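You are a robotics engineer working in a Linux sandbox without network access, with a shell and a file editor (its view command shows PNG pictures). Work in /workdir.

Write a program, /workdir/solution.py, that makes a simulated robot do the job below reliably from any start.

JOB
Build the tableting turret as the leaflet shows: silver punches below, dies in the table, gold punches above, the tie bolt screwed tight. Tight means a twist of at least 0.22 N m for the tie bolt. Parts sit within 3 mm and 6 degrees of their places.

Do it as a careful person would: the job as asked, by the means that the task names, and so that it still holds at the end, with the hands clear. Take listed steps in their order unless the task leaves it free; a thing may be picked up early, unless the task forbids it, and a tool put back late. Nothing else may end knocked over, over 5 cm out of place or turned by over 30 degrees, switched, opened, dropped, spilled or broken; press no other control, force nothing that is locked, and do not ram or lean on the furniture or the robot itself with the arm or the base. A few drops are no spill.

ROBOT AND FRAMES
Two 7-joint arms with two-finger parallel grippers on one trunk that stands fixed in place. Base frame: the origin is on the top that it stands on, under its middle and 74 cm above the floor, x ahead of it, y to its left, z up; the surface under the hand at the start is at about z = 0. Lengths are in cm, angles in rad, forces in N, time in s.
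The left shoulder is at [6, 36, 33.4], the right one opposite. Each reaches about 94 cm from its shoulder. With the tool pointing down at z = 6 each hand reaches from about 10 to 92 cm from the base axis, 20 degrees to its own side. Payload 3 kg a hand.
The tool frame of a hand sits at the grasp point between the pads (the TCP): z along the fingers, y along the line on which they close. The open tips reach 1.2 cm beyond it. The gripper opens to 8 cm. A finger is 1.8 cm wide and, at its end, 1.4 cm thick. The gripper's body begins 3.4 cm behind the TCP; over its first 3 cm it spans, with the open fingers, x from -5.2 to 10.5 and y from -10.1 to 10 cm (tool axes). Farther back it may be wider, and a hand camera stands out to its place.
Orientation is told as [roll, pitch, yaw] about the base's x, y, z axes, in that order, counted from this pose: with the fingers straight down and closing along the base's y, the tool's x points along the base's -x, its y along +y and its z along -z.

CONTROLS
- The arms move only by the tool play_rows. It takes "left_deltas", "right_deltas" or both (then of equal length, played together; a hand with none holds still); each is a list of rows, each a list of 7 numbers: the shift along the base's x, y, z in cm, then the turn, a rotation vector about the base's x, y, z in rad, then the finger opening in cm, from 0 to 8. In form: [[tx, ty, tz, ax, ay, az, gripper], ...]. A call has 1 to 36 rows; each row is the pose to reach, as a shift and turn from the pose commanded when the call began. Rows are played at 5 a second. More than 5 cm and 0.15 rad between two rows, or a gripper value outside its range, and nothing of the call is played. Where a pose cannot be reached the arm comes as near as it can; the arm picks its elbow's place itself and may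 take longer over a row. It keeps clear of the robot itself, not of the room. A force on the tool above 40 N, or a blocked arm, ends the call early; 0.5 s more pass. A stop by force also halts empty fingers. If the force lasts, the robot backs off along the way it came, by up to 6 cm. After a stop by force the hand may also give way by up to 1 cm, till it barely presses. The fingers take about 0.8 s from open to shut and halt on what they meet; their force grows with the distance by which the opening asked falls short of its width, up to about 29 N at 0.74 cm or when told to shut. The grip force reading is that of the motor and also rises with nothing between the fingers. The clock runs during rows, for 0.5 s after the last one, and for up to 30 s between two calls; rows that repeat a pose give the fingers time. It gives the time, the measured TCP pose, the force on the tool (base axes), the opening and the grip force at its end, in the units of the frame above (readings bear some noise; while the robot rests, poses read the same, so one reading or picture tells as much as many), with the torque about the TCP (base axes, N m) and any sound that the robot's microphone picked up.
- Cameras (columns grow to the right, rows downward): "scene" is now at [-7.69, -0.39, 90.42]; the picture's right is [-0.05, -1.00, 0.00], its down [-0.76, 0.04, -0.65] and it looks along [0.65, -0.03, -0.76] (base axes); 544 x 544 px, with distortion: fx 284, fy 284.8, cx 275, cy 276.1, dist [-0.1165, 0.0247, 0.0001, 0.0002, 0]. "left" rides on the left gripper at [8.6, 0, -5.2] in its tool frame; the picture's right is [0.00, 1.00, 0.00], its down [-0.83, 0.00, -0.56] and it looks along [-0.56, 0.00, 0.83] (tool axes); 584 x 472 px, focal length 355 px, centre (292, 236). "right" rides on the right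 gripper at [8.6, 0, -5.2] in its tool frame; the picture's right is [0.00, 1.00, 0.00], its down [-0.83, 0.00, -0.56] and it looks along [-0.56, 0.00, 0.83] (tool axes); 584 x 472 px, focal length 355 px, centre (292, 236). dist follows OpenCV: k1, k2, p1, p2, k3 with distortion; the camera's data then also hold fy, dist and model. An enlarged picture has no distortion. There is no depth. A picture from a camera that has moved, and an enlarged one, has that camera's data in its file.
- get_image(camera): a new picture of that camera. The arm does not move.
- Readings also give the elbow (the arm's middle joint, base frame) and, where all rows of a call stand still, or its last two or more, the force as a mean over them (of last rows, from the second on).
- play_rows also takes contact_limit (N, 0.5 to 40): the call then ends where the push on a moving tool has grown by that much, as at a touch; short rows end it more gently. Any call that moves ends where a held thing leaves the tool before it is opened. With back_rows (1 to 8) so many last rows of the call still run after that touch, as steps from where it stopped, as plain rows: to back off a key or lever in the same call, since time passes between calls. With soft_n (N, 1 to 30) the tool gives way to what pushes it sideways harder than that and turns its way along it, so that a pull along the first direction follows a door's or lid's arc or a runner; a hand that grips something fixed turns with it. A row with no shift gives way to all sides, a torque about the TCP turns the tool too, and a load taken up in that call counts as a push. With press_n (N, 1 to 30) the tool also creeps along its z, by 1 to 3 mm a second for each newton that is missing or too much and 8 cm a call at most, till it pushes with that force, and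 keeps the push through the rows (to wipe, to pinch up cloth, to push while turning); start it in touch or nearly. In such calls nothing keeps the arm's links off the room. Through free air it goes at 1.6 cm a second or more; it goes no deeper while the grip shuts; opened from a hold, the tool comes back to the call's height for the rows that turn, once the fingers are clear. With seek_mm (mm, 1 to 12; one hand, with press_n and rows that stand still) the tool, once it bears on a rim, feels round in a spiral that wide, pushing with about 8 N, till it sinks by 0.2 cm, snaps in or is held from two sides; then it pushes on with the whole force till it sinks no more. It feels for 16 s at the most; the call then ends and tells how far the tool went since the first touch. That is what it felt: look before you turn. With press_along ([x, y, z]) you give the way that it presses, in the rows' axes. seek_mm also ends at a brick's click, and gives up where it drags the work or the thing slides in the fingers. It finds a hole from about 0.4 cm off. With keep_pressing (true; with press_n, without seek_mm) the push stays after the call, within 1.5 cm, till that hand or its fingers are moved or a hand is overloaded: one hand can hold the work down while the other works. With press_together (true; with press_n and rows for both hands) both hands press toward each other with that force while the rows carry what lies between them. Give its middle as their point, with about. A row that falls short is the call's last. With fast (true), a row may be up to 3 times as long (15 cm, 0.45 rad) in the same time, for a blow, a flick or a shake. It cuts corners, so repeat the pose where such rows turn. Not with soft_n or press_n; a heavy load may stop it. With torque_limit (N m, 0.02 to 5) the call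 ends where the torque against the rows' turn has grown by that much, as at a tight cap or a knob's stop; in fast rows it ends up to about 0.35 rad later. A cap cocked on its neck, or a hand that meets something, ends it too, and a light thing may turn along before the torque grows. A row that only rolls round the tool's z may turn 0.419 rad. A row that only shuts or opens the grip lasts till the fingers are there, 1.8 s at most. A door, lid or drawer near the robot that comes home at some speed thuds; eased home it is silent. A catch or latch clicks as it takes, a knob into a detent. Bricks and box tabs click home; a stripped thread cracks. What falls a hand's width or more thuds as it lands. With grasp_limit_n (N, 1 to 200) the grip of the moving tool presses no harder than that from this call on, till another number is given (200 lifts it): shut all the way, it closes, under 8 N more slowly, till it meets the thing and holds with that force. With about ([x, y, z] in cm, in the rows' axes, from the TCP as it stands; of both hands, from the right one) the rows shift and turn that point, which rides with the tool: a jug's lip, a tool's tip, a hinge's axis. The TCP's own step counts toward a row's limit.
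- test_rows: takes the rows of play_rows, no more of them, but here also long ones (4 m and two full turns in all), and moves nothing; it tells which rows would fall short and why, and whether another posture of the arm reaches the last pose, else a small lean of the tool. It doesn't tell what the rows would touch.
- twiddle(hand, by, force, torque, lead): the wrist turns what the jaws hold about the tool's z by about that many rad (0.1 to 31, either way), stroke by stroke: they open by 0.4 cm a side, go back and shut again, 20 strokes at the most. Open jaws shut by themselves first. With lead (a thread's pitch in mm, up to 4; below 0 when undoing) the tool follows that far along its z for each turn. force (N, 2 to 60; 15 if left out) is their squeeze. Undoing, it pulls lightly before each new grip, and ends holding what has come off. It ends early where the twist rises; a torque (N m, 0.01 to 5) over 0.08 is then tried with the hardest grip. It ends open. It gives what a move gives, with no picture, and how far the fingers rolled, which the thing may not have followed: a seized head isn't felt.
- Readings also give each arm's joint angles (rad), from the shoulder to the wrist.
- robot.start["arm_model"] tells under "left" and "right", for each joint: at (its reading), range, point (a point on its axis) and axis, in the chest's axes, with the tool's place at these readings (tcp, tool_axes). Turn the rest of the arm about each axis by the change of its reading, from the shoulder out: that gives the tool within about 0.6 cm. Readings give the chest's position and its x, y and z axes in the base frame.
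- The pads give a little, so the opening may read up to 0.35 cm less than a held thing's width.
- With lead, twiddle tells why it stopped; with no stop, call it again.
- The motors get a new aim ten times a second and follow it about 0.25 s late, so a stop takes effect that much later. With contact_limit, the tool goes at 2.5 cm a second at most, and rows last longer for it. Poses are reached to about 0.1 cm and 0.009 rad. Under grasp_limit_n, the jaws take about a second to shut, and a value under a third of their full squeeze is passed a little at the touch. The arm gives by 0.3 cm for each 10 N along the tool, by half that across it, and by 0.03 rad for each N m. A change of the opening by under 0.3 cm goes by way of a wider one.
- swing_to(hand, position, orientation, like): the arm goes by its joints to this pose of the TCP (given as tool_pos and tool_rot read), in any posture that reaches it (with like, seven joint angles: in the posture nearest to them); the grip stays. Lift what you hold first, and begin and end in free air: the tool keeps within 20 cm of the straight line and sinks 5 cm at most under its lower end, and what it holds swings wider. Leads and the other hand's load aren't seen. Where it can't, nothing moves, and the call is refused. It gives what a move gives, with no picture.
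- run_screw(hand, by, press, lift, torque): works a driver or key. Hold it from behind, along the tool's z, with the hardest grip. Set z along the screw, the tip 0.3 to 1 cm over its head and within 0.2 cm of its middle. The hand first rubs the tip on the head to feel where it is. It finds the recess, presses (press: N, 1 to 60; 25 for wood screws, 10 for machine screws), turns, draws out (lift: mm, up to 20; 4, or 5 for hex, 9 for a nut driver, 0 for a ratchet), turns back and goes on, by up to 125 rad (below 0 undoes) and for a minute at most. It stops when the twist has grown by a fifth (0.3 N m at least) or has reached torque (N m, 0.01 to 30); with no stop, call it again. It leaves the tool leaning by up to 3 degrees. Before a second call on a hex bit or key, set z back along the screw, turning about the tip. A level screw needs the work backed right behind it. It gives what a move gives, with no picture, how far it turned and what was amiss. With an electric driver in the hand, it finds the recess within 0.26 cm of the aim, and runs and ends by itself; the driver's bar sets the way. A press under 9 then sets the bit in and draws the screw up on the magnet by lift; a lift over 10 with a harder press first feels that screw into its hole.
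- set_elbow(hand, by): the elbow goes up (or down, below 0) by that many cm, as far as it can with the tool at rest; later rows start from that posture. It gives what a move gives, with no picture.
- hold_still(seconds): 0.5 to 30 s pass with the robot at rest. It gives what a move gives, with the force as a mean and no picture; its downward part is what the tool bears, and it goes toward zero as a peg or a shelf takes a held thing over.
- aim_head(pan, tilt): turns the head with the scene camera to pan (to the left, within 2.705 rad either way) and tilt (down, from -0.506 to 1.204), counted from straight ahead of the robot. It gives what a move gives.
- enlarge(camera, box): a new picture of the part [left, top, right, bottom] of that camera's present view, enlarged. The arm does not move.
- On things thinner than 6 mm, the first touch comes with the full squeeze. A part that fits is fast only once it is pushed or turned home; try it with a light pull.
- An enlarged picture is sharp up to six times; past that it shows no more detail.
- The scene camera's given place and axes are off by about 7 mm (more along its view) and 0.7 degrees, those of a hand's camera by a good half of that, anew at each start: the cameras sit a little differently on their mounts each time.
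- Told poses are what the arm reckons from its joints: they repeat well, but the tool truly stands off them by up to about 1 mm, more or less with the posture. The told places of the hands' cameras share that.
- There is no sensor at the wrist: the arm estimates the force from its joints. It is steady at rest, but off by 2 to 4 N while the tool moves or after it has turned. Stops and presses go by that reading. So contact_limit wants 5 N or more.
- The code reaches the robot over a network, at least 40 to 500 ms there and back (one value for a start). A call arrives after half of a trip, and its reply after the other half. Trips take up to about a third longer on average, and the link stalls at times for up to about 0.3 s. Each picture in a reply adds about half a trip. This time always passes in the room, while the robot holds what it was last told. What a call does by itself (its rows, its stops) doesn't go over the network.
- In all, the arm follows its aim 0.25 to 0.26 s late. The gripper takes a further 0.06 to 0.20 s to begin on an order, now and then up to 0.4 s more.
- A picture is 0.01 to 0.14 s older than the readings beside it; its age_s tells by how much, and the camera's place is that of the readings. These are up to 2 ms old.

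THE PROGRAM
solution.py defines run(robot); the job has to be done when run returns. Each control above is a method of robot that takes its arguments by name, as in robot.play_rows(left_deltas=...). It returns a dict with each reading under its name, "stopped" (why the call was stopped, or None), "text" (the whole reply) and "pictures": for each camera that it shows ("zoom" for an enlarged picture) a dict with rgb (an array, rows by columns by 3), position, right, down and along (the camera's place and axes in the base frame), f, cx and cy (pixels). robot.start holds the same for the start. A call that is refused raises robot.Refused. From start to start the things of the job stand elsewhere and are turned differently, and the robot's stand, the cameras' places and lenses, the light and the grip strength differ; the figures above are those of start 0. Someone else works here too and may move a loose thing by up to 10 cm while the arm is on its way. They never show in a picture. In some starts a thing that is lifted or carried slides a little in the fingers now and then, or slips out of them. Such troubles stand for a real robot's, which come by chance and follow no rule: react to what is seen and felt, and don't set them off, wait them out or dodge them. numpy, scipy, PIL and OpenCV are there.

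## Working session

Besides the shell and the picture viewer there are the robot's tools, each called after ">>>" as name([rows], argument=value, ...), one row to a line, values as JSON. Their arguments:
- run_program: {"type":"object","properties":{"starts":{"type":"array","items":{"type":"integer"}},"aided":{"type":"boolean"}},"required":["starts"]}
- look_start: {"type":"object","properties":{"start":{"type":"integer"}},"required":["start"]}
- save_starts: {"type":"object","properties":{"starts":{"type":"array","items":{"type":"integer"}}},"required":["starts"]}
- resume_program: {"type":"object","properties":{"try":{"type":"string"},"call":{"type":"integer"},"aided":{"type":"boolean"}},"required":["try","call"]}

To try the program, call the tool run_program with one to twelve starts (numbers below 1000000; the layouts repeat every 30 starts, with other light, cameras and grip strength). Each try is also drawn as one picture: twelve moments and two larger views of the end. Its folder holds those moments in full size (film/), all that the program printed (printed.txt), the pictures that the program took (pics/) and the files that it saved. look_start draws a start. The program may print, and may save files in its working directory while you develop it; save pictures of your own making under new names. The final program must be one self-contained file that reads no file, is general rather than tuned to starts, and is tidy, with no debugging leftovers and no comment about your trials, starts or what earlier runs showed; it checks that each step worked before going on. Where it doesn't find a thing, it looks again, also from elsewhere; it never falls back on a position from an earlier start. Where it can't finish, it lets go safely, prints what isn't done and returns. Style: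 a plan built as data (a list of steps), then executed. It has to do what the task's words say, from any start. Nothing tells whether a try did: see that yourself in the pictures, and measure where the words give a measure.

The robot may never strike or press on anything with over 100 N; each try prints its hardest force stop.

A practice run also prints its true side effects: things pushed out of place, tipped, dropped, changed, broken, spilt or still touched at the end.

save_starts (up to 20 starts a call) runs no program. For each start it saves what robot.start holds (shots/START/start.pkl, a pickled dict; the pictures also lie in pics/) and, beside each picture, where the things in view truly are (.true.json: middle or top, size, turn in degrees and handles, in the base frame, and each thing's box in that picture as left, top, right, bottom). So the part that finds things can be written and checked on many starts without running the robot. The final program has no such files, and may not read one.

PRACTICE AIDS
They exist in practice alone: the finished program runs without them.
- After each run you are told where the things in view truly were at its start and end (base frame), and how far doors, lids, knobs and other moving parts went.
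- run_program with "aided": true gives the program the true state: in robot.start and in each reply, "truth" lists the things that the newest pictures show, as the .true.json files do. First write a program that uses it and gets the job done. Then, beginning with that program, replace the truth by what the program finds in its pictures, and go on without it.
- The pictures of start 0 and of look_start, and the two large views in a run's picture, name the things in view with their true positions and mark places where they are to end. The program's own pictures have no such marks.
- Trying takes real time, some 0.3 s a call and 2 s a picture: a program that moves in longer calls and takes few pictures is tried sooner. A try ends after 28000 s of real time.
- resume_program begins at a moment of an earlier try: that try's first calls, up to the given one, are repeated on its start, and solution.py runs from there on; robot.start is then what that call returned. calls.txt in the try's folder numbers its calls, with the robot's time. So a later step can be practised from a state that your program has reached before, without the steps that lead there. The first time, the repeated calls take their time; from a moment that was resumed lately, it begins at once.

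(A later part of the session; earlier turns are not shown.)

```bash
cd /workdir && cat src/h_job.py
```

```text
# ---------------------------------------------------------------- the work

BOLT_PITCH_MM, BOLT_TRAVEL, BOLT_TORQUE = 1.25, 0.52, 0.38
SEEK_ON_RIM_MM, SEEK_INSIDE_MM = 4, 2
DRAG_LIFT, NUDGES = 0.5, (6.5, 4.0)
UPRIGHT_REACH, TILTED_REACH = 76.0, 82.5        # from a shoulder, for work on top of the turret


class Job:
    """The skills with which the turret is built."""

    def __init__(self, robot):
        self.scene = Scene(robot)
        self.arms, self.things = self.scene.arms, self.scene.things
        self.surveyed = self.tight = False
        self.site = None            # where the turret is built
        self.failures = 0           # how often the present step has gone wrong
        self.random = np.random.default_rng(0)

    @property
    def base(self):
        return self.scene.base

    def loose(self, kind):
        return [thing for thing in self.scene.all(kind) if thing.host is not self.base]

    def above(self, kind):
        """The parts in the turret that come after this kind."""
        return self.scene.seated(*list(SEATS)[list(SEATS).index(kind) + 1:])

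    def seats(self, kind):
        """The open seats for a kind of part, the farthest first."""
        side = np.sign(sum(thing.middle[1] for thing in self.loose(kind)))
        return sorted(self.scene.open_seats(kind), key=lambda place: place.pose[:2, 3] @ [-1, 0.5 * side])

    # -- choosing

    def takings(self, thing, things=None):
        """Each arm's ratings for taking a part, shuffled a little once a step has failed again."""
        others = [other for other in things or self.things if other is not thing]
        ratings = {arm: rate_taking(arm, thing, others) for arm in self.arms}
        for costs, _ in ratings.values():
            chance = self.random.random(costs.shape) + self.random.random((len(costs), 1))
            costs += 0.6 * max(self.failures - 1, 0) * chance
        return ratings

    def leavings(self, place, *parts):
        return {arm: rate_leaving(arm, HOLDS[parts[0].kind], place, arm.obstacles(*parts)) for arm in self.arms}

    def awkwardness(self, thing, spots):
        """How hard a part would be to take from each of these spots on the bench."""
        room = np.min([other.distance(spots + z * Z) for other in self.things if other is not thing for z in (0.3, 8)],
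                      axis=0) - thing.kind.radius
        reach = np.array([norm((spots - arm.kinematics.shoulder)[:, :2], axis=1) for arm in self.arms])
        costs = 0.5 * (np.abs(reach - 58) - 16).clip(0).min(0) - room.clip(0, 10)
        return np.where((room < 1) | (norm(spots - self.site, axis=1) < 17), np.inf, costs)

    def resting_places(self, thing):
        """Free places where a part can be put down and taken up anew, the handiest first."""
        spots = spots_in(self.scene.zone + [[6, 10], [-6, -10]], 2)
        costs = self.awkwardness(thing, spots) + 0.05 * norm(spots - thing.middle, axis=1)
        rests = [pose()]
        if thing.kind in (BOLT, UPPER):
            rests = [turn(angle * Z) @ lying(thing.kind) for angle in around(4)]
        places = [Place(pose(spot) @ rest) for spot in spots[cheapest(spots, costs, 8, 10)] for rest in rests
                  if clearance(Thing(thing.kind, pose(spot) @ rest), self.scene.solid(thing)) > 1]
        holes = self.scene.open_slots(thing.kind)
        return holes + places if thing.kind is UPPER else places + holes

    def relay(self, thing, takings, leavings=None):
        """A grasp and a resting place for a part, such that it can go on from there to be left so; or None."""
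        for place in self.resting_places(thing) if possible(takings) else []:
            grasp = carrying_grasp(thing.kind, takings, self.leavings(place, thing), False)
            if grasp and leavings:
                others = [other for other in self.things if other is not thing]
                onward = self.takings(Thing(thing.kind, place.pose, place), others)
                grasp = carrying_grasp(thing.kind, onward, leavings, thing.kind in PLATES) and grasp
            if grasp:
                return grasp, place
        return None

    def choose(self, kind):
        """The part to be moved next, its grasp, and the seat or resting place that it goes to; or None."""
        strays = [thing for thing in self.loose(kind) if norm((thing.pose - self.base.pose)[:2, 3]) < BASE.radius]
        parts = {thing: self.takings(thing) for thing in strays or self.loose(kind)}
        parts = {thing: takings for thing, takings in parts.items() if possible(takings)}
        for seat in self.seats(kind) if parts else []:
            leavings = self.leavings(seat, *parts)
            grasps = {thing: carrying_grasp(kind, takings, leavings, kind in PLATES)
                      for thing, takings in parts.items() if possible(leavings)}
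            for thing in sorted(grasps, key=lambda part: (bool(part.host), grasps[part].cost if grasps[part] else 99)):
                way = (grasps[thing], seat) if grasps[thing] else self.relay(thing, parts[thing], leavings)
                if way:
                    return thing, *way
        return None

    def foresee(self, move):
        """With the base moved so: the parts that no hand could take in their turn, and the seats that want a relay."""
        things = [thing for thing in self.things if thing is not self.base] + [Thing(BASE, pose(move) @ self.base.pose)]
        stranded, remote = [], []
        for kind in SEATS:
            takings = {part: self.takings(part, things) for part in self.loose(kind) if not part.host}
            takers = [arm for arm in self.arms if any(possible({arm: rating[arm]}) for rating in takings.values())]
            stranded += [part for part in takings if not possible(takings[part])]
            things = [thing for thing in things if thing not in self.loose(kind)]
            for seat in self.seats(kind):
                seat = Place(pose(move) @ seat.pose, None, seat.depth)
                if takers and not possible({arm: rate_leaving(arm, HOLDS[kind], seat, things) for arm in takers}):
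                    remote.append(seat)
                things.append(Thing(kind, seat.pose))
        return stranded, remote

    def in_the_way(self, thing, move):
        """The things that a part would run into if it slid so."""
        stops = [replace(thing, pose=pose(share * move + 0.1 * Z) @ thing.pose) for share in np.linspace(0, 1, 9)]
        rooms = {other: [clearance(stop, [other]) for stop in stops] for other in self.scene.solid(thing)}
        return [other for other, room in rooms.items() if min(room) < min(room[0] - 0.05, 0.5)]

    # -- handling

    def take(self, thing, grasp, lift):
        arm, hold = grasp.arm, grasp.hold
        DEBUG("take", thing.kind.name, r2(thing.middle, 1), arm.name, "cost", r2(grasp.cost), "w", hold.width, "tilt", round(180 - np.degrees(lean(hold.tool))))
        arm.opening = max(arm.opening, hold.opening)
        arm.travel(grasp.posture)
        self.scene.confirm(thing, arm.picture(), 0.45)
        goal = thing.pose @ hold.tool
        arm.opening = hold.opening
        if not (arm.line(goal @ pose(-4 * Z), 4) and arm.line(goal, contact_limit=10)):
            if norm((goal - arm.tool)[:3, 3]) > 0.4:
                raise Trouble(f"the {arm.name} hand did not get to the {thing.kind.name}", thing)
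        arm.fingers(0)
        DEBUG("   shut", arm.width, "err", r2((arm.tool - goal)[:3, 3]), "F", r2(arm.force, 1))
        if abs(arm.width - hold.width) > 0.4:
            raise Trouble(f"the fingers did not close on the {thing.kind.name}", thing)
        tool = inv(thing.pose) @ arm.tool
        centred = tool @ pose((inv(tool) @ hold.tool)[:3, 3] * Y)
        arm.held, arm.hold, arm.grip = thing, hold, pose(centred[:3, 3], hold.tool[:3, :3])
        thing.place = None
        if not arm.line(pose(lift * Z) @ arm.aim, 6):
            raise Trouble(f"the {thing.kind.name} did not come up")

    def hover(self, arm, place):
        """Carries the held part to above a place, and returns the spin with which it is to be left there."""
        thing = arm.held
        costs, postures = (rated[0] for rated in rate_leaving(arm, [arm.hold], place, arm.obstacles()))
        costs += 1.5 * arm.effort(postures[:, 2])
        if thing.kind in PLATES and place.host:
            costs[np.arange(len(SPINS)) % (len(SPINS) // 4) > 0] = np.inf
        if np.isinf(costs.min()):
            raise Trouble(f"there is no room to put the {thing.kind.name} down")
        DEBUG("   put", r2(place.pose[:3, 3], 1), "cost", r2(costs.min()))
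        arm.travel(postures[costs.argmin(), 2])
        return SPINS[costs.argmin()]

    def put(self, arm, place):
        thing = arm.held
        for _ in range(2):
            spin, picture = self.hover(arm, place), arm.picture()
            if self.scene.confirm_grip(arm, picture):
                break
        host = self.scene.all(SEATS[thing.kind].guide)[0] if place.host is self.base else place.host
        if host:
            self.scene.confirm_host(host, [picture])
        self.lower(arm, place.pose @ spin @ arm.grip, place.depth, min(arm.hold.short, place.depth))
        self.release(arm)
        thing.pose, picture = place.pose @ spin, arm.picture()
        if host:
            thing.place = place
            self.scene.confirm_host(thing if thing.kind in PLATES else host, [picture])
            self.scene.confirm_rest(thing, [picture])
        else:
            self.scene.confirm(thing, picture, 0.9)

    def lower(self, arm, goal, depth, short):
        """Lowers the held part until it bears or is so much short of its goal, feeling for the hole if need be."""
        def above(height):
            return pose(height * Z) @ goal

        arm.line(above(depth + 1.6), 5)
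        end, seeks = short or -0.4, []
        while True:
            for height, speed in ((max(depth - 0.7, end), 1.0), (end, 2.0)):
                if arm.aim[2, 3] > goal[2, 3] + height + 0.05 and not arm.line(above(height), speed, contact_limit=8):
                    break
            height = arm.tool[2, 3] - goal[2, 3]
            DEBUG("   lowered; left", r2(height - short), "err", r2((arm.tool - goal)[:2, 3]), "F", r2(arm.force, 1))
            seeks.append(SEEK_ON_RIM_MM if height > max(depth - 0.8, 1.0) else SEEK_INSIDE_MM)
            if height < short + 0.3 or not depth or seeks.count(SEEK_INSIDE_MM) > 1:
                return
            if seeks.count(SEEK_ON_RIM_MM) > 2:
                raise Trouble(f"the {arm.held.kind.name} did not go in")
            arm.stay(3, press_n=10, seek_mm=seeks[-1], press_along=[0, 0, -1])
            arm.aim = arm.tool
            goal = pose((arm.tool - goal)[:3, 3] * [1, 1, 0]) @ goal

    def release(self, arm):
        arm.held = None
        arm.fingers(arm.hold.opening)
        arm.line(arm.aim @ pose(-STAND_OFF * Z))

    def move(self, thing, grasp, place):
        self.take(thing, grasp, lift_of(thing, self.scene.solid(thing)))
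        self.put(grasp.arm, place)

    def put_aside(self, thing):
        """Carries a part to a handier place, and tells whether a hand could do that."""
        relay = self.relay(thing, self.takings(thing))
        if relay:
            self.move(thing, *relay)
        return bool(relay)

    def set_down(self, arm):
        """Puts the held part at a resting place; failing that, lowers it until it bears and lets go."""
        thing = arm.held
        if thing is not self.base and self.failures < 3:
            arm.line(pose(lift_of(thing, arm.obstacles()) * Z) @ arm.aim, contact_limit=15)
            for place in self.resting_places(thing)[self.failures:]:
                if possible({arm: rate_leaving(arm, [arm.hold], place, arm.obstacles())}):
                    return self.put(arm, place)
        self.scene.lost.append(thing)
        arm.line(pose(-thing.pose[2, 3] * Z) @ arm.tool, contact_limit=8)
        self.release(arm)

    def drag(self, thing, move):
        """Slides a part straight along the bench, and tells whether a hand could do that."""
        choices, ratings = HOLDS[thing.kind], {}
        for arm in self.arms:
            stops = [pose(share * move) @ thing.pose for share in np.linspace(0, 1, 5)]
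            costs, postures = map(np.array, zip(*[
                rate_holds(arm, choices, [stop] * len(choices), stop, arm.obstacles(thing)) for stop in stops]))
            costs[:, np.abs(np.diff(postures[..., 1, :], axis=0)).max((0, 3)) > 0.7] = np.inf
            ratings[arm] = costs.max(0) + [[hold.cost] for hold in choices], postures[0]
        grasp = cheapest_grasp(choices, ratings)
        if grasp:
            arm = grasp.arm
            self.take(thing, grasp, DRAG_LIFT)
            DEBUG('   drag', r2(move[:2], 1))
            arm.line(pose(move) @ arm.aim, 2.5, contact_limit=20)
            arm.line(pose(-DRAG_LIFT * Z) @ arm.aim, 1)
            self.release(arm)
            thing.pose = pose(thing.pose[:3, 3] * [1, 1, 0]) @ turn(heading(thing.pose) * Z)
            self.scene.confirm(thing, arm.picture(), 0.9)
        return bool(grasp)

    def pushes(self, thing):
        """Ways to push a die, or one end of a lying rod, into the open: first point, direction and length."""
        spots = [thing.middle] if thing.kind is DIE else apply(thing.pose, [1.5 * Z, (thing.kind.height - 1) * Z])
        ways = [way for way in SPINS[:, :3, 0] if thing.kind is DIE or abs(way @ thing.pose[:3, 2]) < 0.55]
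        pushes = [(spot, way, length) for spot in spots for way in ways for length in NUDGES]
        costs = self.awkwardness(thing, np.array([(spot + length * way) * [1, 1, 0] for spot, way, length in pushes]))
        for index in np.argsort(costs)[:np.isfinite(costs).sum()]:
            spot, way, length = pushes[index]
            for gap in (1.6, 1.1):
                yield (spot + (thing.distance(spot[None] - 2 * way)[0] - 2 - gap) * way) * [1, 1, 0], way, length

    def nudge(self, thing):
        """Pushes a part that cannot be taken with the shut fingers, and tells whether a hand could do that."""
        balls, others = hand_balls(0), self.arms[0].obstacles(thing)
        tools = np.array([pose((0.15 - hand_room(view, balls, [])) * Z) @ view for view in VIEWS])
        for start, way, length in self.pushes(thing):
            stops = [pose(start + on * way + up * Z) @ turn(np.arctan2(way[1], way[0]) * Z)
                     for on, up in ((0, HOVER + 1), (0, 0), (length / 2, 0), (length, 0), (length - 0.3, HOVER + 1))]
            paths = np.stack([stop @ tools for stop in stops], axis=1)
            paths = paths[(hand_room(paths, balls, others).min(1) > 0) & (hand_room(paths[:, 1], balls, [thing]) > 0.1)]
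            rated = [(arm, *arm.rate(paths, others)) for arm in self.arms]
            arm, rating, postures = min(rated, key=lambda option: option[1].min(initial=np.inf))
            if np.isfinite(rating).any():
                DEBUG('   drag nudge', r2(start), r2(way), length, r2(rating.min()))
                arm.fingers(0)
                arm.travel(postures[rating.argmin(), 0])
                for tool in paths[rating.argmin(), 1:]:
                    arm.line(tool, 2, contact_limit=10)
                self.scene.find(thing)
                return True
        return False

    # -- the steps

    def free_hands(self):
        for arm in self.arms:
            if arm.held:
                self.set_down(arm)
            if not arm.opening:
                arm.fingers(max(arm.width + PLAY, 3))
            if hand_room(arm.tool, arm.balls(), self.scene.solid()) < 1:
                arm.line(arm.aim @ pose(-5 * Z))

    def find_parts(self):
        if not self.surveyed:
            self.scene.survey()
            self.surveyed = True
        self.scene.find()

    def bring_base_within_reach(self):
        """Slides the base as little as lets a hand stand upright over it and leaves the loose parts within reach."""
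        if self.scene.seated(*SEATS) or (self.site is not None and norm(self.base.pose[:3, 3] - self.site) < 1.5):
            return
        moves = spots_in([[-20, -20], [4, 20]], 0.5)
        sites, loose = self.base.pose[:3, 3] + moves, self.scene.all(TABLE, GUIDE, DIE, BOLT)
        near, far = np.sort([norm((sites - arm.kinematics.shoulder)[:, :2], axis=1) for arm in self.arms], axis=0)
        costs = 3 + norm(moves, axis=1) + 2 * (near - UPRIGHT_REACH + 2).clip(0)
        for other in self.scene.solid(self.base):
            costs[other.distance(sites + 0.8 * Z) < BASE.radius + 0.8] += 6 if other in loose else np.inf
        costs = np.where(moves.any(1), costs, 0) + np.where(near > UPRIGHT_REACH, np.inf, (far - TILTED_REACH).clip(0))
        options = []
        for index in cheapest(moves, costs, 3, 16):
            if not options or costs[index] < min(options)[0]:
                stranded, remote = self.foresee(moves[index])
                DEBUG("site", r2(moves[index]), r2(costs[index]), [t.kind.name for t in stranded], len(remote))
                options.append((costs[index] + 8 * len(stranded) + 8 * len(remote), index))
        for _, index in sorted(options):
            self.site, blocking = sites[index], self.in_the_way(self.base, moves[index])
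            if not moves[index].any() or (all(other in loose and self.put_aside(other) for other in blocking)
                                          and self.drag(self.base, moves[index])):
                return
        raise Trouble("the turret base cannot be brought within reach")

    def lay_out(self):
        """Moves aside the parts that the growing turret would put out of reach."""
        for thing in self.foresee(0 * X)[0]:
            self.put_aside(thing)

    def install(self, kind, count):
        """Seats parts of a kind until so many of them are in the turret."""
        for _ in range(6):
            if len(self.scene.seated(kind)) >= count:
                return
            if not all(part.kind in PLATES and self.put_aside(part) for part in self.above(kind)[::-1]):
                break
            choice = self.choose(kind) or self.turn_round(kind) and self.choose(kind)
            if choice:
                self.move(*choice)
            elif not any(self.nudge(part) for part in self.loose(kind) if kind is DIE or not part.upright):
                break
        raise Trouble(f"no {kind.name} can be taken to its seat")

    def turn_round(self, kind):
        """Counts the other face of each lying die as its top, and tells whether there is such a die."""
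        dies = [part for part in self.loose(kind) if kind is DIE and not part.upright]
        for die in dies:
            die.pose = die.pose @ pose(DIE.height * Z) @ turn(np.pi * X)
        return bool(dies)

    def inspect(self, *kinds):
        """Checks from two sides that the parts of these kinds sit right, unless later ones cover them already."""
        if not self.above(kinds[-1]):
            pictures = self.scene.close_ups(np.mean([part.middle for part in self.scene.seated(kinds[-1])], axis=0))
            for part in self.scene.all(*kinds):
                if part.kind in PLATES:
                    self.scene.confirm_host(part, pictures)
            for part in self.scene.seated(*kinds):
                self.scene.confirm_rest(part, pictures)

    def tighten(self):
        if self.tight:
            return
        bolt, = self.scene.all(BOLT)
        hold, options = holds(11.9, 3.5, (0,))[0], []
        for arm in self.arms:
            costs, postures = (rated[0] for rated in rate_leaving(arm, [hold], Place(bolt.pose), arm.obstacles(bolt)))
            costs += 0.3 * np.abs(postures[:, 1, 6] - (arm.kinematics.low[6] + arm.kinematics.high[6]) / 2)
            options.append((costs.clip(0, 9).mean(), costs.min(), arm, costs.argmin(), postures))
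        _, cost, arm, spin, postures = min(options, key=lambda option: option[0])
        if np.isinf(cost):
            raise Trouble("no hand can stand upright over the tie bolt")
        arm.travel(postures[spin, 0])
        self.scene.confirm_host(self.scene.all(GUIDE)[0], [arm.picture()])
        goal = bolt.pose @ SPINS[spin] @ hold.tool
        arm.opening = hold.opening
        if not (arm.line(goal @ pose(-2.5 * Z), 5) and arm.line(goal, contact_limit=10)):
            raise Trouble("the hand did not get to the tie bolt's knob")
        for _ in range(4):
            reply = arm.call("twiddle", hand=arm.name, by=31, force=15, torque=BOLT_TORQUE, lead=BOLT_PITCH_MM)
            if reply["stopped"]:
                break
        arm.aim, arm.opening = arm.tool, max(float(arm.width), hold.opening)
        arm.line(pose(STAND_OFF * Z) @ arm.aim)
        if "torque" not in str(reply["stopped"]):
            raise Trouble("the tie bolt did not come tight")
        bolt.pose = pose(-BOLT_TRAVEL * Z) @ bolt.place.pose
        self.tight = self.scene.rests(bolt, [arm.picture()]) or self.scene.rests(bolt, self.scene.close_ups(goal[:3, 3]))
        if not self.tight:
            raise Trouble("the tie bolt is not screwed down")

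    def stand_clear(self):
        for arm in self.arms:
            arm.park()


# ---------------------------------------------------------------- the plan

@dataclass(frozen=True)
class Step:
    what: str
    skill: callable
    arguments: tuple = ()


def fitting(kind):
    count = SEATS[kind].count
    return [Step(f"fit {kind.name} {k} of {count}" if count > 1 else f"fit the {kind.name}", Job.install, (kind, k))
            for k in range(1, count + 1)]


FREE_HANDS = Step("free the hands", Job.free_hands)
PLAN = [
    FREE_HANDS,
    Step("find the parts", Job.find_parts),
    Step("bring the turret base within reach", Job.bring_base_within_reach),
    Step("lay out the parts within reach", Job.lay_out),
    *fitting(LOWER),
    Step("check the lower punches", Job.inspect, (BASE, LOWER)),
    *fitting(TABLE),
    Step("check the die table over the punches", Job.inspect, (LOWER, TABLE)),
    *fitting(DIE),
    Step("check the dies", Job.inspect, (TABLE, DIE)),
    *fitting(GUIDE),
    *fitting(BOLT),
    Step("screw the tie bolt tight", Job.tighten),
    *fitting(UPPER),
    Step("check the upper punches", Job.inspect, (GUIDE, UPPER)),
]
WIND_DOWN = [FREE_HANDS, Step("take the hands clear", Job.stand_clear)]
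TRIES = 6


def carry_out(job, plan):
    """Does the steps in their order and returns those that are not done.

    A step that is done already does nothing, so after trouble the plan is gone through from its beginning.
    """
    failures, done, step = Counter(), set(), plan[0]
    while failures[step] < TRIES:
        try:
            for step in plan:
                job.failures = failures[step]
                DEBUG_STEP(job, step, done)
                step.skill(job, *step.arguments)
                done.add(step)
            return []
        except Trouble as trouble:
            print(f"{step.what}: {trouble}")
            job.scene.lost += trouble.lost
            failures[step] += 1
            DEBUG("TROUBLE", trouble, keep(job, step))
    return [other for other in plan if other is step or other not in done]


def run(robot):
    job = Job(robot)
    undone = carry_out(job, PLAN) + carry_out(job, WIND_DOWN)
    print("Not done: " + "; ".join(step.what for step in undone) if undone else "The turret is built.")
```

```bash
cd /workdir && cat src/e_motion.py src/f_grasp.py
```

```text
# ---------------------------------------------------------------- moving

HAND_MARGIN, ARM_MARGIN, SWING_MARGIN, OTHER_ARM_MARGIN = 0.3, 0.6, 3.0, 4.5
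SWIVELS = (0.0, 0.3, -0.35, 0.6, -0.7, 0.85, 1.1)
SIDESTEPS = np.array([pose((out * np.cos(a), out * np.sin(a), rise)) @ turn(spin * Z)
                      for out, rise, spin in ((1, 3, 0), (3, 2, 0), (3, 7, 0), (8, 4, 0), (5, 9, 0.4), (5, 9, -0.4))
                      for a in around(6)])
JOINT_WEIGHTS = np.array([3, 3, 2, 2, 1, 1, 0.5])


def gaps(centres, radii, things):
    """The room round each ball, to the bench and to these things, as far as it matters."""
    radii = np.broadcast_to(radii, centres.shape[:-1])
    room = np.minimum(centres[..., 2] - radii, SWING_MARGIN)
    for thing in things:
        near = norm(centres - thing.middle, axis=-1) - radii < thing.kind.size + SWING_MARGIN
        if near.any():
            room[near] = np.minimum(room[near], thing.distance(centres[near]) - radii[near])
    return room


def hand_balls(opening, load=None, hold=None):
    """Balls in the tool frame for the hand, and for a thing of the kind load that it holds so."""
    balls = [finger_balls(opening), HAND_BALLS + [0, 0, 0, HAND_MARGIN]]
    if load:
        balls.append(np.c_[apply(inv(hold.tool), load.balls[:, :3]), load.balls[:, 3]])
    return np.vstack(balls)


def hand_room(tools, balls, things):
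    return gaps(apply(tools, balls[:, :3]), balls[:, 3], things).min(-1)


class Arm:
    """One arm with its hand and camera."""

    def __init__(self, name, robot, things):
        self.name, self.robot, self.things = name, robot, things
        self.kinematics = Kinematics(robot.start["arm_model"][name], robot.start["chest position"])
        self.side = self.kinematics.side
        self.other = None
        self.held, self.hold = None, None       # the thing in the hand, and the hold that was chosen for it
        self.grip = None                        # the tool's very pose in that thing's frame
        self.read(robot.start)
        self.aim, self.opening = self.tool, 8.0
        self.lens = Lens(robot.start["pictures"][name], self.tool)
        self.parking = self.kinematics.solve([pose((40, 52 * self.side, 45)) @ DOWN])[0][0]

    def read(self, reply):
        position, angles, self.q, self.force, self.width = (
            np.array(reply[f"{self.name}_{key}"], float)
            for key in ("tool_pos", "tool_rot", "joint angles", "contact_force", "width"))
        self.tool = pose(position, Rotation.from_euler("xyz", angles).as_matrix()) @ DOWN

    def call(self, control, **arguments):
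        try:
            reply = getattr(self.robot, control)(**arguments)
        except self.robot.Refused as refusal:
            raise Trouble(f"the {self.name} arm refused: {refusal}") from None
        self.read(reply)
        self.other.read(reply)
        if self.held:
            thing, before = self.held, self.held.middle
            thing.pose = self.tool @ inv(self.grip)
            if self.width < min(self.hold.width - 0.5, 0.7 * self.hold.width):
                self.held, thing.pose = None, pose((0.6 * before + 0.4 * thing.middle) * [1, 1, 0])
                raise Trouble(f"the {thing.kind.name} slipped out of the {self.name} hand", thing)
        return reply

    @property
    def parked(self):
        return norm((self.tool - self.kinematics.tool(self.parking[None])[0])[:3, 3]) < 1

    # -- where there is room

    def obstacles(self, *but):
        return [thing for thing in self.things if thing is not self.held and thing not in but]

    def balls(self):
        return hand_balls(max(self.opening, self.width), self.held and self.held.kind, self.hold)

    def arm_room(self, q, things, other_q):
        """The room round the links in these postures: to the things, the other arm and the arm itself."""
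        hand = apply(self.kinematics.tool(q), [(0, 0, 0), (0, 7, -7), (0, -7, -7), (7, 0, -7), (-3, 0, -13)])
        centres = np.concatenate([self.kinematics.balls(q), hand], axis=1)
        radii = np.r_[ARM_BALLS[:, 4], np.full(hand.shape[1], 5.0)]
        room = gaps(centres[:, OUTER:len(ARM_BALLS)], ARM_BALLS[OUTER:, 4] + ARM_MARGIN, things).min(1)
        other = np.r_[self.other.kinematics.balls(other_q[None])[0, 1::2],
                      apply(self.other.kinematics.tool(other_q[None])[0], [(0, 6, -5), (0, -6, -5)])]
        apart = norm(centres[:, OUTER:, None] - other, axis=-1).min(2) - radii[OUTER:] - 6 - OTHER_ARM_MARGIN
        folded = norm(hand[:, :, None] - centres[:, None, :OUTER + 1], axis=-1).min(2) - 13.5
        return np.minimum(room, np.minimum(apart.min(1), folded.min(1)))

    def rate(self, paths, things):
        """For runs of tool poses (runs x poses x 4 x 4): what each costs the arm, and its postures."""
        count, length = paths.shape[:2]
        costs, postures = np.full(count, np.inf), np.zeros((count, length, 7))
        wrists = paths[..., :3, 3] - 21 * paths[..., :3, 2] - self.kinematics.shoulder
        for swivel in SWIVELS:
            runs = np.flatnonzero((costs > abs(swivel)) & (norm(wrists, axis=-1).max(1) < 81))
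            if not len(runs):
                break
            q = np.zeros((len(runs), 0, 7))
            for k in range(length):
                step, ok = self.kinematics.solve(paths[runs, k], swivel, q[:, -1] if k else None)
                if k:
                    ok &= np.abs(step - q[:, -1]).max(1, initial=0) < 0.9
                runs, q = runs[ok], np.concatenate([q, step[:, None]], axis=1)[ok]
            room = self.arm_room(q.reshape(-1, 7), things, self.other.parking).reshape(-1, length).min(1)
            cost = np.where(room > 0, abs(swivel) + self.kinematics.strain(q).max(1) + tightness(room, 3), np.inf)
            better = cost < costs[runs]
            costs[runs[better]], postures[runs[better]] = cost[better], q[better]
        return costs, postures

    def rate_poses(self, tools):
        """What it costs to bring the empty hand to each of these poses, and the postures."""
        free = hand_room(tools, hand_balls(8), self.things) > 1.5
        costs, postures = np.full(len(tools), np.inf), np.zeros((len(tools), 1, 7))
        costs[free], postures[free] = self.rate(tools[free, None], self.things)
        return costs + self.effort(postures[:, 0]), postures[:, 0]

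    def effort(self, postures):
        return 0.08 * norm((postures - self.q) * JOINT_WEIGHTS, axis=-1) + (0 if self.other.parked else 0.3)

    # -- going places

    def room(self, q):
        things = self.obstacles()
        return np.minimum(hand_room(self.kinematics.tool(q), self.balls(), things),
                          self.arm_room(q, things, self.other.q))

    def swing_is_free(self, start, end, slope):
        """Whether the way between two postures is free, with a margin that grows from both its ends."""
        q = np.linspace(start, end, int(6 + 25 * np.abs(end - start).max()))
        tools = self.kinematics.tool(q)
        ups = tools[:, 2, :3]
        if self.held and norm(ups - unit(np.linspace(ups[0], ups[-1], len(q))), axis=1).max() > 0.2:
            return False
        room = self.room(q)
        gone = np.r_[0, np.cumsum(norm(np.diff(tools[:, :3, 3], axis=0), axis=1))]
        needed = np.minimum(min(room[0], 0) + slope * gone, min(room[-1], 0) + slope * (gone[-1] - gone))
        inside = np.abs(tools[:, 1, 3]).max() < BENCH[1, 1] + (0 if self.held else 12)
        return inside and bool((room >= np.minimum(needed, 8 * slope) - 1e-6).all())

    def vias(self, goal):
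        """Free postures above and beside the direct way to the goal posture, none of which tips a load."""
        shares = np.linspace(0, 1, 7)[:, None]
        postures = self.q + shares * (goal - self.q)
        tools, found = self.kinematics.tool(postures), []
        for q, tool, up in zip(postures, tools, unit((1 - shares) * tools[0, 2, :3] + shares * tools[-1, 2, :3])):
            level = pose(tool[:3, 3], (turn(np.cross(tool[:3, :3] @ up, Z)) @ tool)[:3, :3])
            outward = unit((tool[:3, 3] - self.kinematics.shoulder) * [1, 1, 0])
            vias = [pose(rise * Z + out * (0.4 * rise + 3) * outward) @ level
                    for rise in (2, 7, 14, 23, 35) for out in (-1, 0, 1)]
            vias.append(pose(self.kinematics.shoulder + 45 * outward + 14 * Z, level[:3, :3]))
            found.append(self.kinematics.solve(vias, self.kinematics.swivel(q), q))
        for q, tool in zip(postures[[0, -1]], tools[[0, -1]]):
            vias = pose(tool[:3, 3]) @ SIDESTEPS @ pose(axes=tool[:3, :3])
            found.append(self.kinematics.solve(vias, self.kinematics.swivel(q), q))
        if not self.held:
            found.append(self.kinematics.solve([pose((x, y * self.side, 48)) @ DOWN for x in (35, 58) for y in (5, 36)]))
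        return np.vstack([q[ok] for q, ok in found])

    def route(self, goal):
        """Postures that lead to the goal posture through free air, or None."""
        vias = self.vias(goal)
        for slope in (0.3, 0.12, 0.02):
            nodes = np.vstack([self.q, goal, vias[self.room(vias) > 4 * slope]])
            lengths = norm((nodes[:, None] - nodes) * JOINT_WEIGHTS, axis=-1) + 0.5
            free = set()
            while True:
                before = csgraph.dijkstra(lengths, indices=0, return_predecessors=True)[1]
                if before[1] < 0:
                    break
                way = [1]
                while way[0]:
                    way.insert(0, before[way[0]])
                for a, b in set(zip(way, way[1:])) - free:
                    if not self.swing_is_free(nodes[a], nodes[b], slope):
                        lengths[a, b] = lengths[b, a] = np.inf
                        break
                    free.add((a, b))
                else:
                    return nodes[way[1:]]
        return None

    def swing(self, goal):
        """Goes by the joints to a posture, in as many pieces as keep the tool near its straight way."""
        way = self.kinematics.tool(np.linspace(self.q, goal, 9))
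        bow = way[:, :3, 3] - np.linspace(way[0, :3, 3], way[-1, :3, 3], 9)
        if norm(bow, axis=1).max() > 14 or bow[:, 2].min() < -3 or np.abs(goal - self.q).max() > 2.6:
            self.swing((self.q + goal) / 2)
            return self.swing(goal)
        reply = self.call("swing_to", hand=self.name, position=way[-1, :3, 3].tolist(),
                          orientation=roll_pitch_yaw(way[-1] @ DOWN), like=goal.tolist())
        self.arrive(way[-1], reply)
        if reply["stopped"]:
            raise Trouble(f"the {self.name} arm was stopped on its way: {reply['stopped']}")

    def travel(self, goal):
        if np.abs(goal - self.q).max() < 0.005:
            return
        if goal is not self.parking:
            self.other.park()
        way = self.route(goal)
        if way is None:
            raise Trouble(f"there is no free way for the {self.name} arm")
        for posture in way:
            self.swing(posture)

    def park(self):
        if not self.parked:
            self.travel(self.parking)

    def arrive(self, goal, reply):
        """Notes the pose from which the next rows count, and tells whether the goal was reached."""
        reached = not reply["stopped"] and norm((goal - self.tool)[:3, 3]) < 0.4 + 0.03 * norm(self.force)
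        self.aim = goal if reached else self.tool
        return reached

    def line(self, goal, speed=10.0, **options):
        """Moves the tool straight to a pose at so many cm a second, and tells whether it got there."""
        move = np.r_[(goal - self.aim)[:3, 3], rotvec(goal @ inv(self.aim))]
        count = int(np.clip(np.ceil(max(5 * norm(move[:3]) / speed, 10 * norm(move[3:]))), 1, 36))
        rows = [[*(move * k / count).tolist(), self.opening] for k in range(1, count + 1)]
        return self.arrive(goal, self.call("play_rows", **{f"{self.name}_deltas": rows}, **options))

    def stay(self, count, **options):
        return self.call("play_rows", **{f"{self.name}_deltas": [[0.0] * 6 + [self.opening]] * count}, **options)

    def fingers(self, opening):
        self.opening = float(np.clip(opening, 0, 8))
        self.stay(2)

    def picture(self):
        return Picture(self.robot.get_image(camera=self.name)["pictures"][self.name], self.lens, self.width)


def tightness(room, weight):
    return weight * np.exp(-1.5 * np.maximum(room, 0))


# ---------------------------------------------------------------- choosing a grasp

SPINS = np.array([turn(angle * Z) for angle in around(24)])
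STAND_OFF = 7.0             # from this far back the hand's camera has the grasp point in its middle
HOVER = 3.0                 # a held part waits this far above its hole
PLAY = 1.4                  # the fingers open this much wider than what they close on


@dataclass(eq=False)
class Hold:
    """A way to hold a part."""
    tool: np.ndarray            # the tool's pose in the part's frame
    width: float
    cost: float = 0.0
    short: float = 0.0          # held so, the part has to be let go this far above its seat
    wide: float = 0.0           # the widest section that the fingers pass on their way
    hanging: bool = False       # bears the part only while that hangs straight down

    @property
    def opening(self):
        return max(self.width, self.wide) + PLAY


def holds(floor, width, degrees, cost=0.0, **more):
    """Holds across a round section, the fingers above the height floor, at these tilts of the tool."""
    return [Hold(pose((floor + 1.2 * np.cos(t) + 0.9 * abs(np.sin(t))) * Z) @ turn(t * Y) @ DOWN,
                 width, cost + 1.3 * abs(t), **more) for t in np.radians(degrees)]


def side_holds(height, width, past, degrees, cost=0.0, **more):
    """Holds from the side at this height, the fingers reaching so far past the part's axis."""
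    return [Hold(pose((1.2 * np.sin(t) + np.sign(t) * (0.9 * abs(np.cos(t)) - past), 0, height)) @ turn(t * Y) @ DOWN,
                 width, cost + 0.5 * abs(np.cos(t)), **more) for t in np.radians(degrees)]


def shank_holds(heights, width, past):
    """Holds by which a rod that lies in a tight spot may still be got at."""
    return [hold for height in heights for hold in side_holds(height, width, past, ACROSS, 3 + 0.3 * abs(height - 7))]


TILTS = (0, 15, 30, 45, -15, -30)
ACROSS = (60, 75, 90, 105, 120, -60, -75, -90, -105, -120)
HOLDS = {
    BASE: holds(9.6, 3.0, TILTS),
    TABLE: holds(4.3, 3.0, TILTS + (55,)) + side_holds(6.5, 3.0, 0.7, (30, 37, 45, 55), 2.0),
    GUIDE: holds(2.4, 3.0, TILTS + (55,)) + side_holds(4.0, 3.0, 0.7, (30, 37, 45, 55), 2.0),
    DIE: holds(1.2, 3.0, TILTS, short=1.2) + holds(0.3, 3.0, TILTS + (52,))
    + side_holds(1.7, 3.0, 1.2, (45, 55), 1.0) + side_holds(2.0, 3.0, 0.7, (30, 37, 45, 55), 2.0),
    LOWER: holds(11.1, 1.1, TILTS, hanging=True) + side_holds(8.6, 1.9, 0.7, (45, 60, 75, 90, -45, -60), 1.5)
    + shank_holds((3, 6, 9), 1.9, 0.55),
    UPPER: holds(10.1, 1.9, (0,), wide=2.5, hanging=True) + holds(11.8, 2.5, TILTS, 0.3, hanging=True)
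    + side_holds(10.3, 1.9, 0.7, (60, 75, 90, -60, -75), 1.5, wide=2.5, short=2.0)
    + shank_holds((4.5, 7.5, 10.5), 1.9, 0.55),
    BOLT: holds(11.7, 3.5, TILTS) + side_holds(12.8, 3.5, 1.35, (45, -45) + ACROSS)
    + side_holds(9.6, 0.8, 1.1, (75, 90, 105, 120, -75, -90, -105, -120), 1.0, short=3.0)
    + side_holds(13.3, 3.5, 0.8, (30, 45, 60, -45), 3.0) + shank_holds((1.5, 3, 4.5, 7), 0.8, 0.4),
}


def rate_holds(arm, choices, places, lifted, things):
    """What it costs to take or leave a part at a place, for each hold and each spin about the part's axis.

    The postures are those before the grasp, at it and with the part in the lifted pose.
    """
    tools = np.array([place @ SPINS @ hold.tool for hold, place in zip(choices, places)])
    tops = np.array([lifted @ SPINS @ hold.tool for hold in choices])
    paths = np.stack([tools @ pose(-back * Z) for back in (STAND_OFF, 4, 2, 0)] + [(tools + tops) / 2, tops], axis=2)
    near = [thing for thing in things if thing.distance(paths[:, 0, 4, :3, 3]).min() < 35]
    room = np.zeros(tools.shape[:2])
    for hold, path, row in zip(choices, paths, room):
        balls = hand_balls(hold.opening)
        row[:] = hand_room(path[:, 3], balls, [])
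        for stops in ([3], slice(None)):
            if (row > 0).any():
                row[row > 0] = hand_room(path[row > 0][:, stops], balls, near).min(1)
    costs, postures = np.full(room.shape, np.inf), np.zeros(room.shape + (3, 7))
    costs[room > 0], postures[room > 0] = arm.rate(paths[room > 0][:, (0, 3, 5)], things)
    return costs + tightness(room, 0.6), postures


def lift_of(thing, things):
    """How far a part has to rise to come well clear of what it sits in."""
    heights = np.arange(0, 12, 0.1)
    column = thing.pose[:3, 3] + heights[:, None] * Z
    inside = np.any([other.distance(column) < 0 for other in things if other.kind in (*PLATES, *STOCK)], axis=0)
    return max(HOVER, 1.5 + heights[inside].max(initial=0))


def rate_taking(arm, thing, things):
    choices = HOLDS[thing.kind]
    lifted = pose(lift_of(thing, things) * Z) @ thing.pose
    costs, postures = rate_holds(arm, choices, [thing.pose] * len(choices), lifted, things)
    return costs + [[np.inf if hold.hanging and not thing.upright else hold.cost] for hold in choices], postures


def possible(ratings):
    return any(np.isfinite(costs).any() for costs, _ in ratings.values())


def rate_leaving(arm, choices, place, things):
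    places = [pose(min(hold.short, place.depth) * Z) @ place.pose for hold in choices]
    return rate_holds(arm, choices, places, pose((place.depth + HOVER) * Z) @ place.pose, things)


@dataclass
class Grasp:
    cost: float
    arm: Arm
    hold: Hold
    posture: np.ndarray


def cheapest_grasp(choices, ratings):
    """The best of the holds and spins that were rated for each arm, or None if there is none."""
    grasps = []
    for arm, (costs, postures) in ratings.items():
        costs = costs + arm.effort(postures[:, :, 0])
        index, spin = np.unravel_index(costs.argmin(), costs.shape)
        hold = replace(choices[index], tool=SPINS[spin] @ choices[index].tool)
        grasps.append(Grasp(costs[index, spin], arm, hold, postures[index, spin, 0]))
    return min((grasp for grasp in grasps if np.isfinite(grasp.cost)), key=lambda grasp: grasp.cost, default=None)


def carrying_grasp(kind, takings, leavings, keyed):
    """The cheapest grasp with which one arm can take a part and leave it; a keyed part fits by quarter turns."""
    misfit = np.where(keyed * (np.subtract.outer(*[np.arange(len(SPINS))] * 2) % (len(SPINS) // 4)), np.inf, 0)
    ratings = {}
    for arm, (take, before) in takings.items():
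        leave, after = leavings[arm]
        carry = 0.12 * norm((before[:, :, None, 2] - after[:, None, :, 2]) * JOINT_WEIGHTS, axis=-1)
        ratings[arm] = take + (carry + misfit + leave[:, None]).min(2), before
    return cheapest_grasp(HOLDS[kind], ratings)
```

```bash
cd /workdir && cat my/load.py my/spy.py my/dev.py my/ed.py my/dbg.sh my/build.sh my/resume.py; cat my/t19.py; ls runs | tail -20
```

```text
import glob,pickle,time,sys
exec(''.join(open(f).read() for f in sorted(glob.glob('/workdir/src/*.py'))))
def draw(pic,things,others=(),col=(255,0,0),im=None,s=1):
    if im is None: im=cv2.resize(pic.rgb.clip(0,255).astype(np.uint8),None,fx=s,fy=s,interpolation=cv2.INTER_CUBIC)
    for t in things:
        for u,v in pic.project(visible_edges(pic,t,others)[0]): cv2.circle(im,(int(((u+.5)*s-.5)*8),int(((v+.5)*s-.5)*8)),4,col,-1,cv2.LINE_AA,3)
    return im
def sheet(ims,cols=3,out='/workdir/my/m.png'):
    h=max(i.shape[0] for i in ims);w=max(i.shape[1] for i in ims);M=np.zeros((h*((len(ims)+cols-1)//cols),w*cols,3),np.uint8)
    for k,i in enumerate(ims): M[h*(k//cols):h*(k//cols)+i.shape[0],w*(k%cols):w*(k%cols)+i.shape[1]]=i
    cv2.imwrite(out,M[...,::-1])
S0=pickle.load(open('/workdir/shots/1/start.pkl','rb'))
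def toolof(st,h): return pose(st[h+'_tool_pos'],Rotation.from_euler('xyz',st[h+'_tool_rot']).as_matrix())@DOWN
def mklens(): return {h:Lens(S0['pictures'][h],toolof(S0,h)) for h in('left','right')}
KN={k.name:k for k in (BASE,TABLE,GUIDE,LOWER,UPPER,DIE,BOLT)}
import os,json
np.set_printoptions(linewidth=200,suppress=True)
if os.path.exists('/workdir/my/m.png'): os.remove('/workdir/my/m.png')
def picfiles(run): return sorted([f for f in glob.glob(run+'/pics/*.png') if '/000_' not in f],key=lambda f:int(f.split('/')[-1].split('_')[0]))
def logpics(run):
    D=pickle.load(open(f'/workdir/runs/{run}/log.pkl','rb'));st=D['start'];L={h:Lens(S0['pictures'][h] if 'pictures' not in st or h not in st['pictures'] else st['pictures'][h],toolof(st if h in st.get('pictures',{}) else S0,h)) for h in('left','right')};P=[]
    for i,(k,a,r) in enumerate(D['log']):
        if k=='get_image' and a['camera'] in L:
            p=Picture(r['pictures'][a['camera']],L[a['camera']],st[a['camera']+'_width']);p.n=i+1;p.truth=r.get('truth');P.append(p)
        elif isinstance(r,dict) and 'left_width' in r: st=r
    import re,ast
    c=re.findall(r'calibrated \d+ (.*)',open(f'/workdir/runs/{run}/debug.txt').read())
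    if c:
        for h,e in zip(L,ast.literal_eval(c[-1])): L[h].error=np.array(e)/[1,1,1,100,100,100,100]
    return P
def crop(p,point,half=9,size=380,things=()):
    c=p.project(np.array([point],float))[0];r=half*p.f/norm(p.eye-point);s=size/2/r
    im=cv2.warpAffine(p.rgb.clip(0,255).astype(np.uint8),np.array([[s,0,size/2-s*c[0]],[0,s,size/2-s*c[1]]]),(size,size),flags=cv2.INTER_CUBIC)
    for t in things:
        for u,v in (p.project(visible_edges(p,t,())[0])-c)*s+size/2: cv2.circle(im,(int(u*8),int(v*8)),6,(255,0,0),-1,cv2.LINE_AA,3)
    return cv2.putText(im,str(getattr(p,'n','')),(3,16),0,.6,(255,255,0),2)
def seeing(P,point): return sorted([p for p in P if p.sample(p.free,np.array([point],float))[0]],key=lambda p:norm(p.eye-point))
import pickle,time,traceback
KN={k.name:k for k in (BASE,TABLE,GUIDE,LOWER,UPPER,DIE,BOLT)}
def r2(v,n=2): return np.round(v,n).tolist()
SPY=None; OFFLINE='S0' in globals(); OUT=None if OFFLINE else open('debug.txt','w',1)
def DEBUG(*a): print(f'[{SPY.n} {SPY.st["time"]:.0f}s cpu{time.process_time():.0f}]',*a,file=OUT)
class Spy:
    def __init__(s,r):
        global SPY; SPY=s
        s.r=r; s.start=r.start; s.Refused=r.Refused; s.truth=r.start.get('truth'); s.log=[]; s.n=0; s.st=r.start
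    def __getattr__(s,k):
        def f(**a):
            s.n+=1
            try: r=getattr(s.r,k)(**a)
            except s.Refused as e:
                s.log.append((k,a,str(e))); raise
            if r.get('truth') is not None and k=='get_image': s.truth=r['truth']
            s.log.append((k,a,r if k=='get_image' else {x:v for x,v in r.items() if x!='pictures'}))
            if 'time' in r and k!='get_image':
                s.st=r
                ex=[l[:150] for l in r['text'].split('\n') if l and not l.startswith(('left_','right_','time','chest','head pan','left joints','right joints')) and 'as much as was asked' not in l]
                if ex: DEBUG('    #',k,ex)
            return r
        return f
    def true(s,thing,truth=None):
        c=[t for t in truth or s.truth or [] if t['name']==thing.kind.name]
        if not c: return None
        t=min(c,key=lambda t:norm(t['centre']-thing.middle))
        return 'off',r2(thing.middle-t['centre']),'tilt',t['tilt'],*(['yaw',round(np.degrees(wrap(heading(thing.pose)-np.radians(t['yaw']),QUARTER)),1)] if thing.kind.period else [])
    def save(s):
        if not OFFLINE: pickle.dump(dict(start=s.start,log=s.log),open('log.pkl','wb')); pickle.dump(STATES,open('states.pkl','wb'))
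import io,zlib,base64
class Keeper(pickle.Pickler):
    def persistent_id(s,o):
        if isinstance(o,Spy): return 'SPY'
        if isinstance(o,Kind): return [k for k,v in globals().items() if v is o][0]
        if isinstance(o,type) and globals().get(o.__name__) is o and o is not Rotation: return o.__name__
class Loader(pickle.Unpickler):
    def persistent_load(s,k): return globals()[k]
STATES={}
def keep(job,step):
    f=io.BytesIO(); Keeper(f).dump((job,step.what)); STATES.setdefault(SPY.n,zlib.compress(f.getvalue())); return ''
def DEBUG_STEP(job,step,done):
    if step not in done: DEBUG("STEP",step.what,keep(job,step))
def restore(b): return Loader(io.BytesIO(zlib.decompress(b))).load()


def run(robot,real=run):
    R=Spy(robot)
    try:
        if 'RESUME' in globals():
            global PLAN
            R.n=RESUME[0]; job,what=restore(base64.b64decode(RESUME[1])); PLAN=PLAN[:[s.what for s in PLAN].index(what)+RESUME[2]]
            DEBUG("calibrated",0,[(a.lens.error * [1, 1, 1, 100, 100, 100, 100]).round(2).tolist() for a in job.arms])
            Job.__init__=lambda s,r:s.__dict__.update(job.__dict__)
        real(R)
    except SystemExit as e: print('EXIT',e)
    finally: R.save()
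def sub(f,a,b,n=1):
    s=open(f).read(); assert a in s,(f,a); open(f,'w').write(s.replace(a,b,n))
def between(f,a,b,new):
    s=open(f).read(); i=s.index(a); j=s.index(b,i) if b else len(s); open(f,'w').write(s[:i]+new+s[j:])
A,B,C,D,E,F,G,H=['/workdir/src/'+n+'.py' for n in 'a_head b_things c_kin d_vision e_motion f_grasp g_scene h_job'.split()]
#!/bin/bash
# dbg.sh run pattern before after [max]
grep -m${5:-1} -B$3 -A$4 -E "$2" /workdir/runs/$1/debug.txt | sed "s/np.float64//g; s/ cpu[0-9]*//; s/'//g; s/, /,/g" | cut -c1-250
#!/bin/bash
cd /workdir; cat src/*.py "$@" > solution.py; python -c "import ast;ast.parse(open('solution.py').read())"
# resume.py run call [steps] [extra files]: builds a solution.py that goes on from a kept state
import sys,pickle,base64,os
S=pickle.load(open(f'/workdir/runs/{sys.argv[1]}/states.pkl','rb'));n=int(sys.argv[2])
open('/tmp/res.py','w').write(f'\nRESUME={(n,base64.b64encode(S[n]),int(sys.argv[3]) if len(sys.argv)>3 else 99)!r}\n')
os.system('/workdir/my/build.sh my/spy.py /tmp/res.py my/dev.py '+' '.join(sys.argv[4:]))
exec(open('/workdir/my/t15.py').read())
Spy(Mock(0))
def failed(n,k=0): return restore(pickle.load(open(f'/tmp/reh{n}.pkl','rb'))[1][k])
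def state(n,c): return restore(pickle.load(open(f'/tmp/reh{n}.pkl','rb'))[0][c])[0]
if sys.argv[0].endswith('t19.py'):
  for n in (8,29):
    a,g=failed(n);V=a.vias(g);K=a.kinematics
    print(n,r2(a.q),r2(g),r2(K.tool(np.array([a.q,g]))[:,:3,3],1),'swivel',r2([K.swivel(a.q),K.swivel(g)]),'room',a.room(np.array([a.q,g])),len(V))
    for s in(.3,.12,.02): print('  from start',sum(a.swing_is_free(a.q,v,s) for v in V),'to goal',sum(a.swing_is_free(v,g,s) for v in V))
  j=state(17,106);a=j.arms[0];print(a.held.kind.name,r2(a.hold.tool))
  for s in j.seats(DIE): print(r2(s.pose[:3,3]),r2(rate_leaving(a,[a.hold],s,a.obstacles())[0].min()))
  j=state(17,99);t,g,p=j.choose(DIE);print(r2(t.middle),g.cost,r2(p.pose),p.host)
  j=state(26,183);t=j.scene.all(BOLT)[0];why(j,t)
020_start14
021_start14
022_start2
023_start0
023_start1
023_start10
023_start14
023_start20
023_start24
023_start27
023_start28
023_start3
023_start4
023_start8
023_start9
024_start13
025_start1
025_start10
025_start38
025_start56
```

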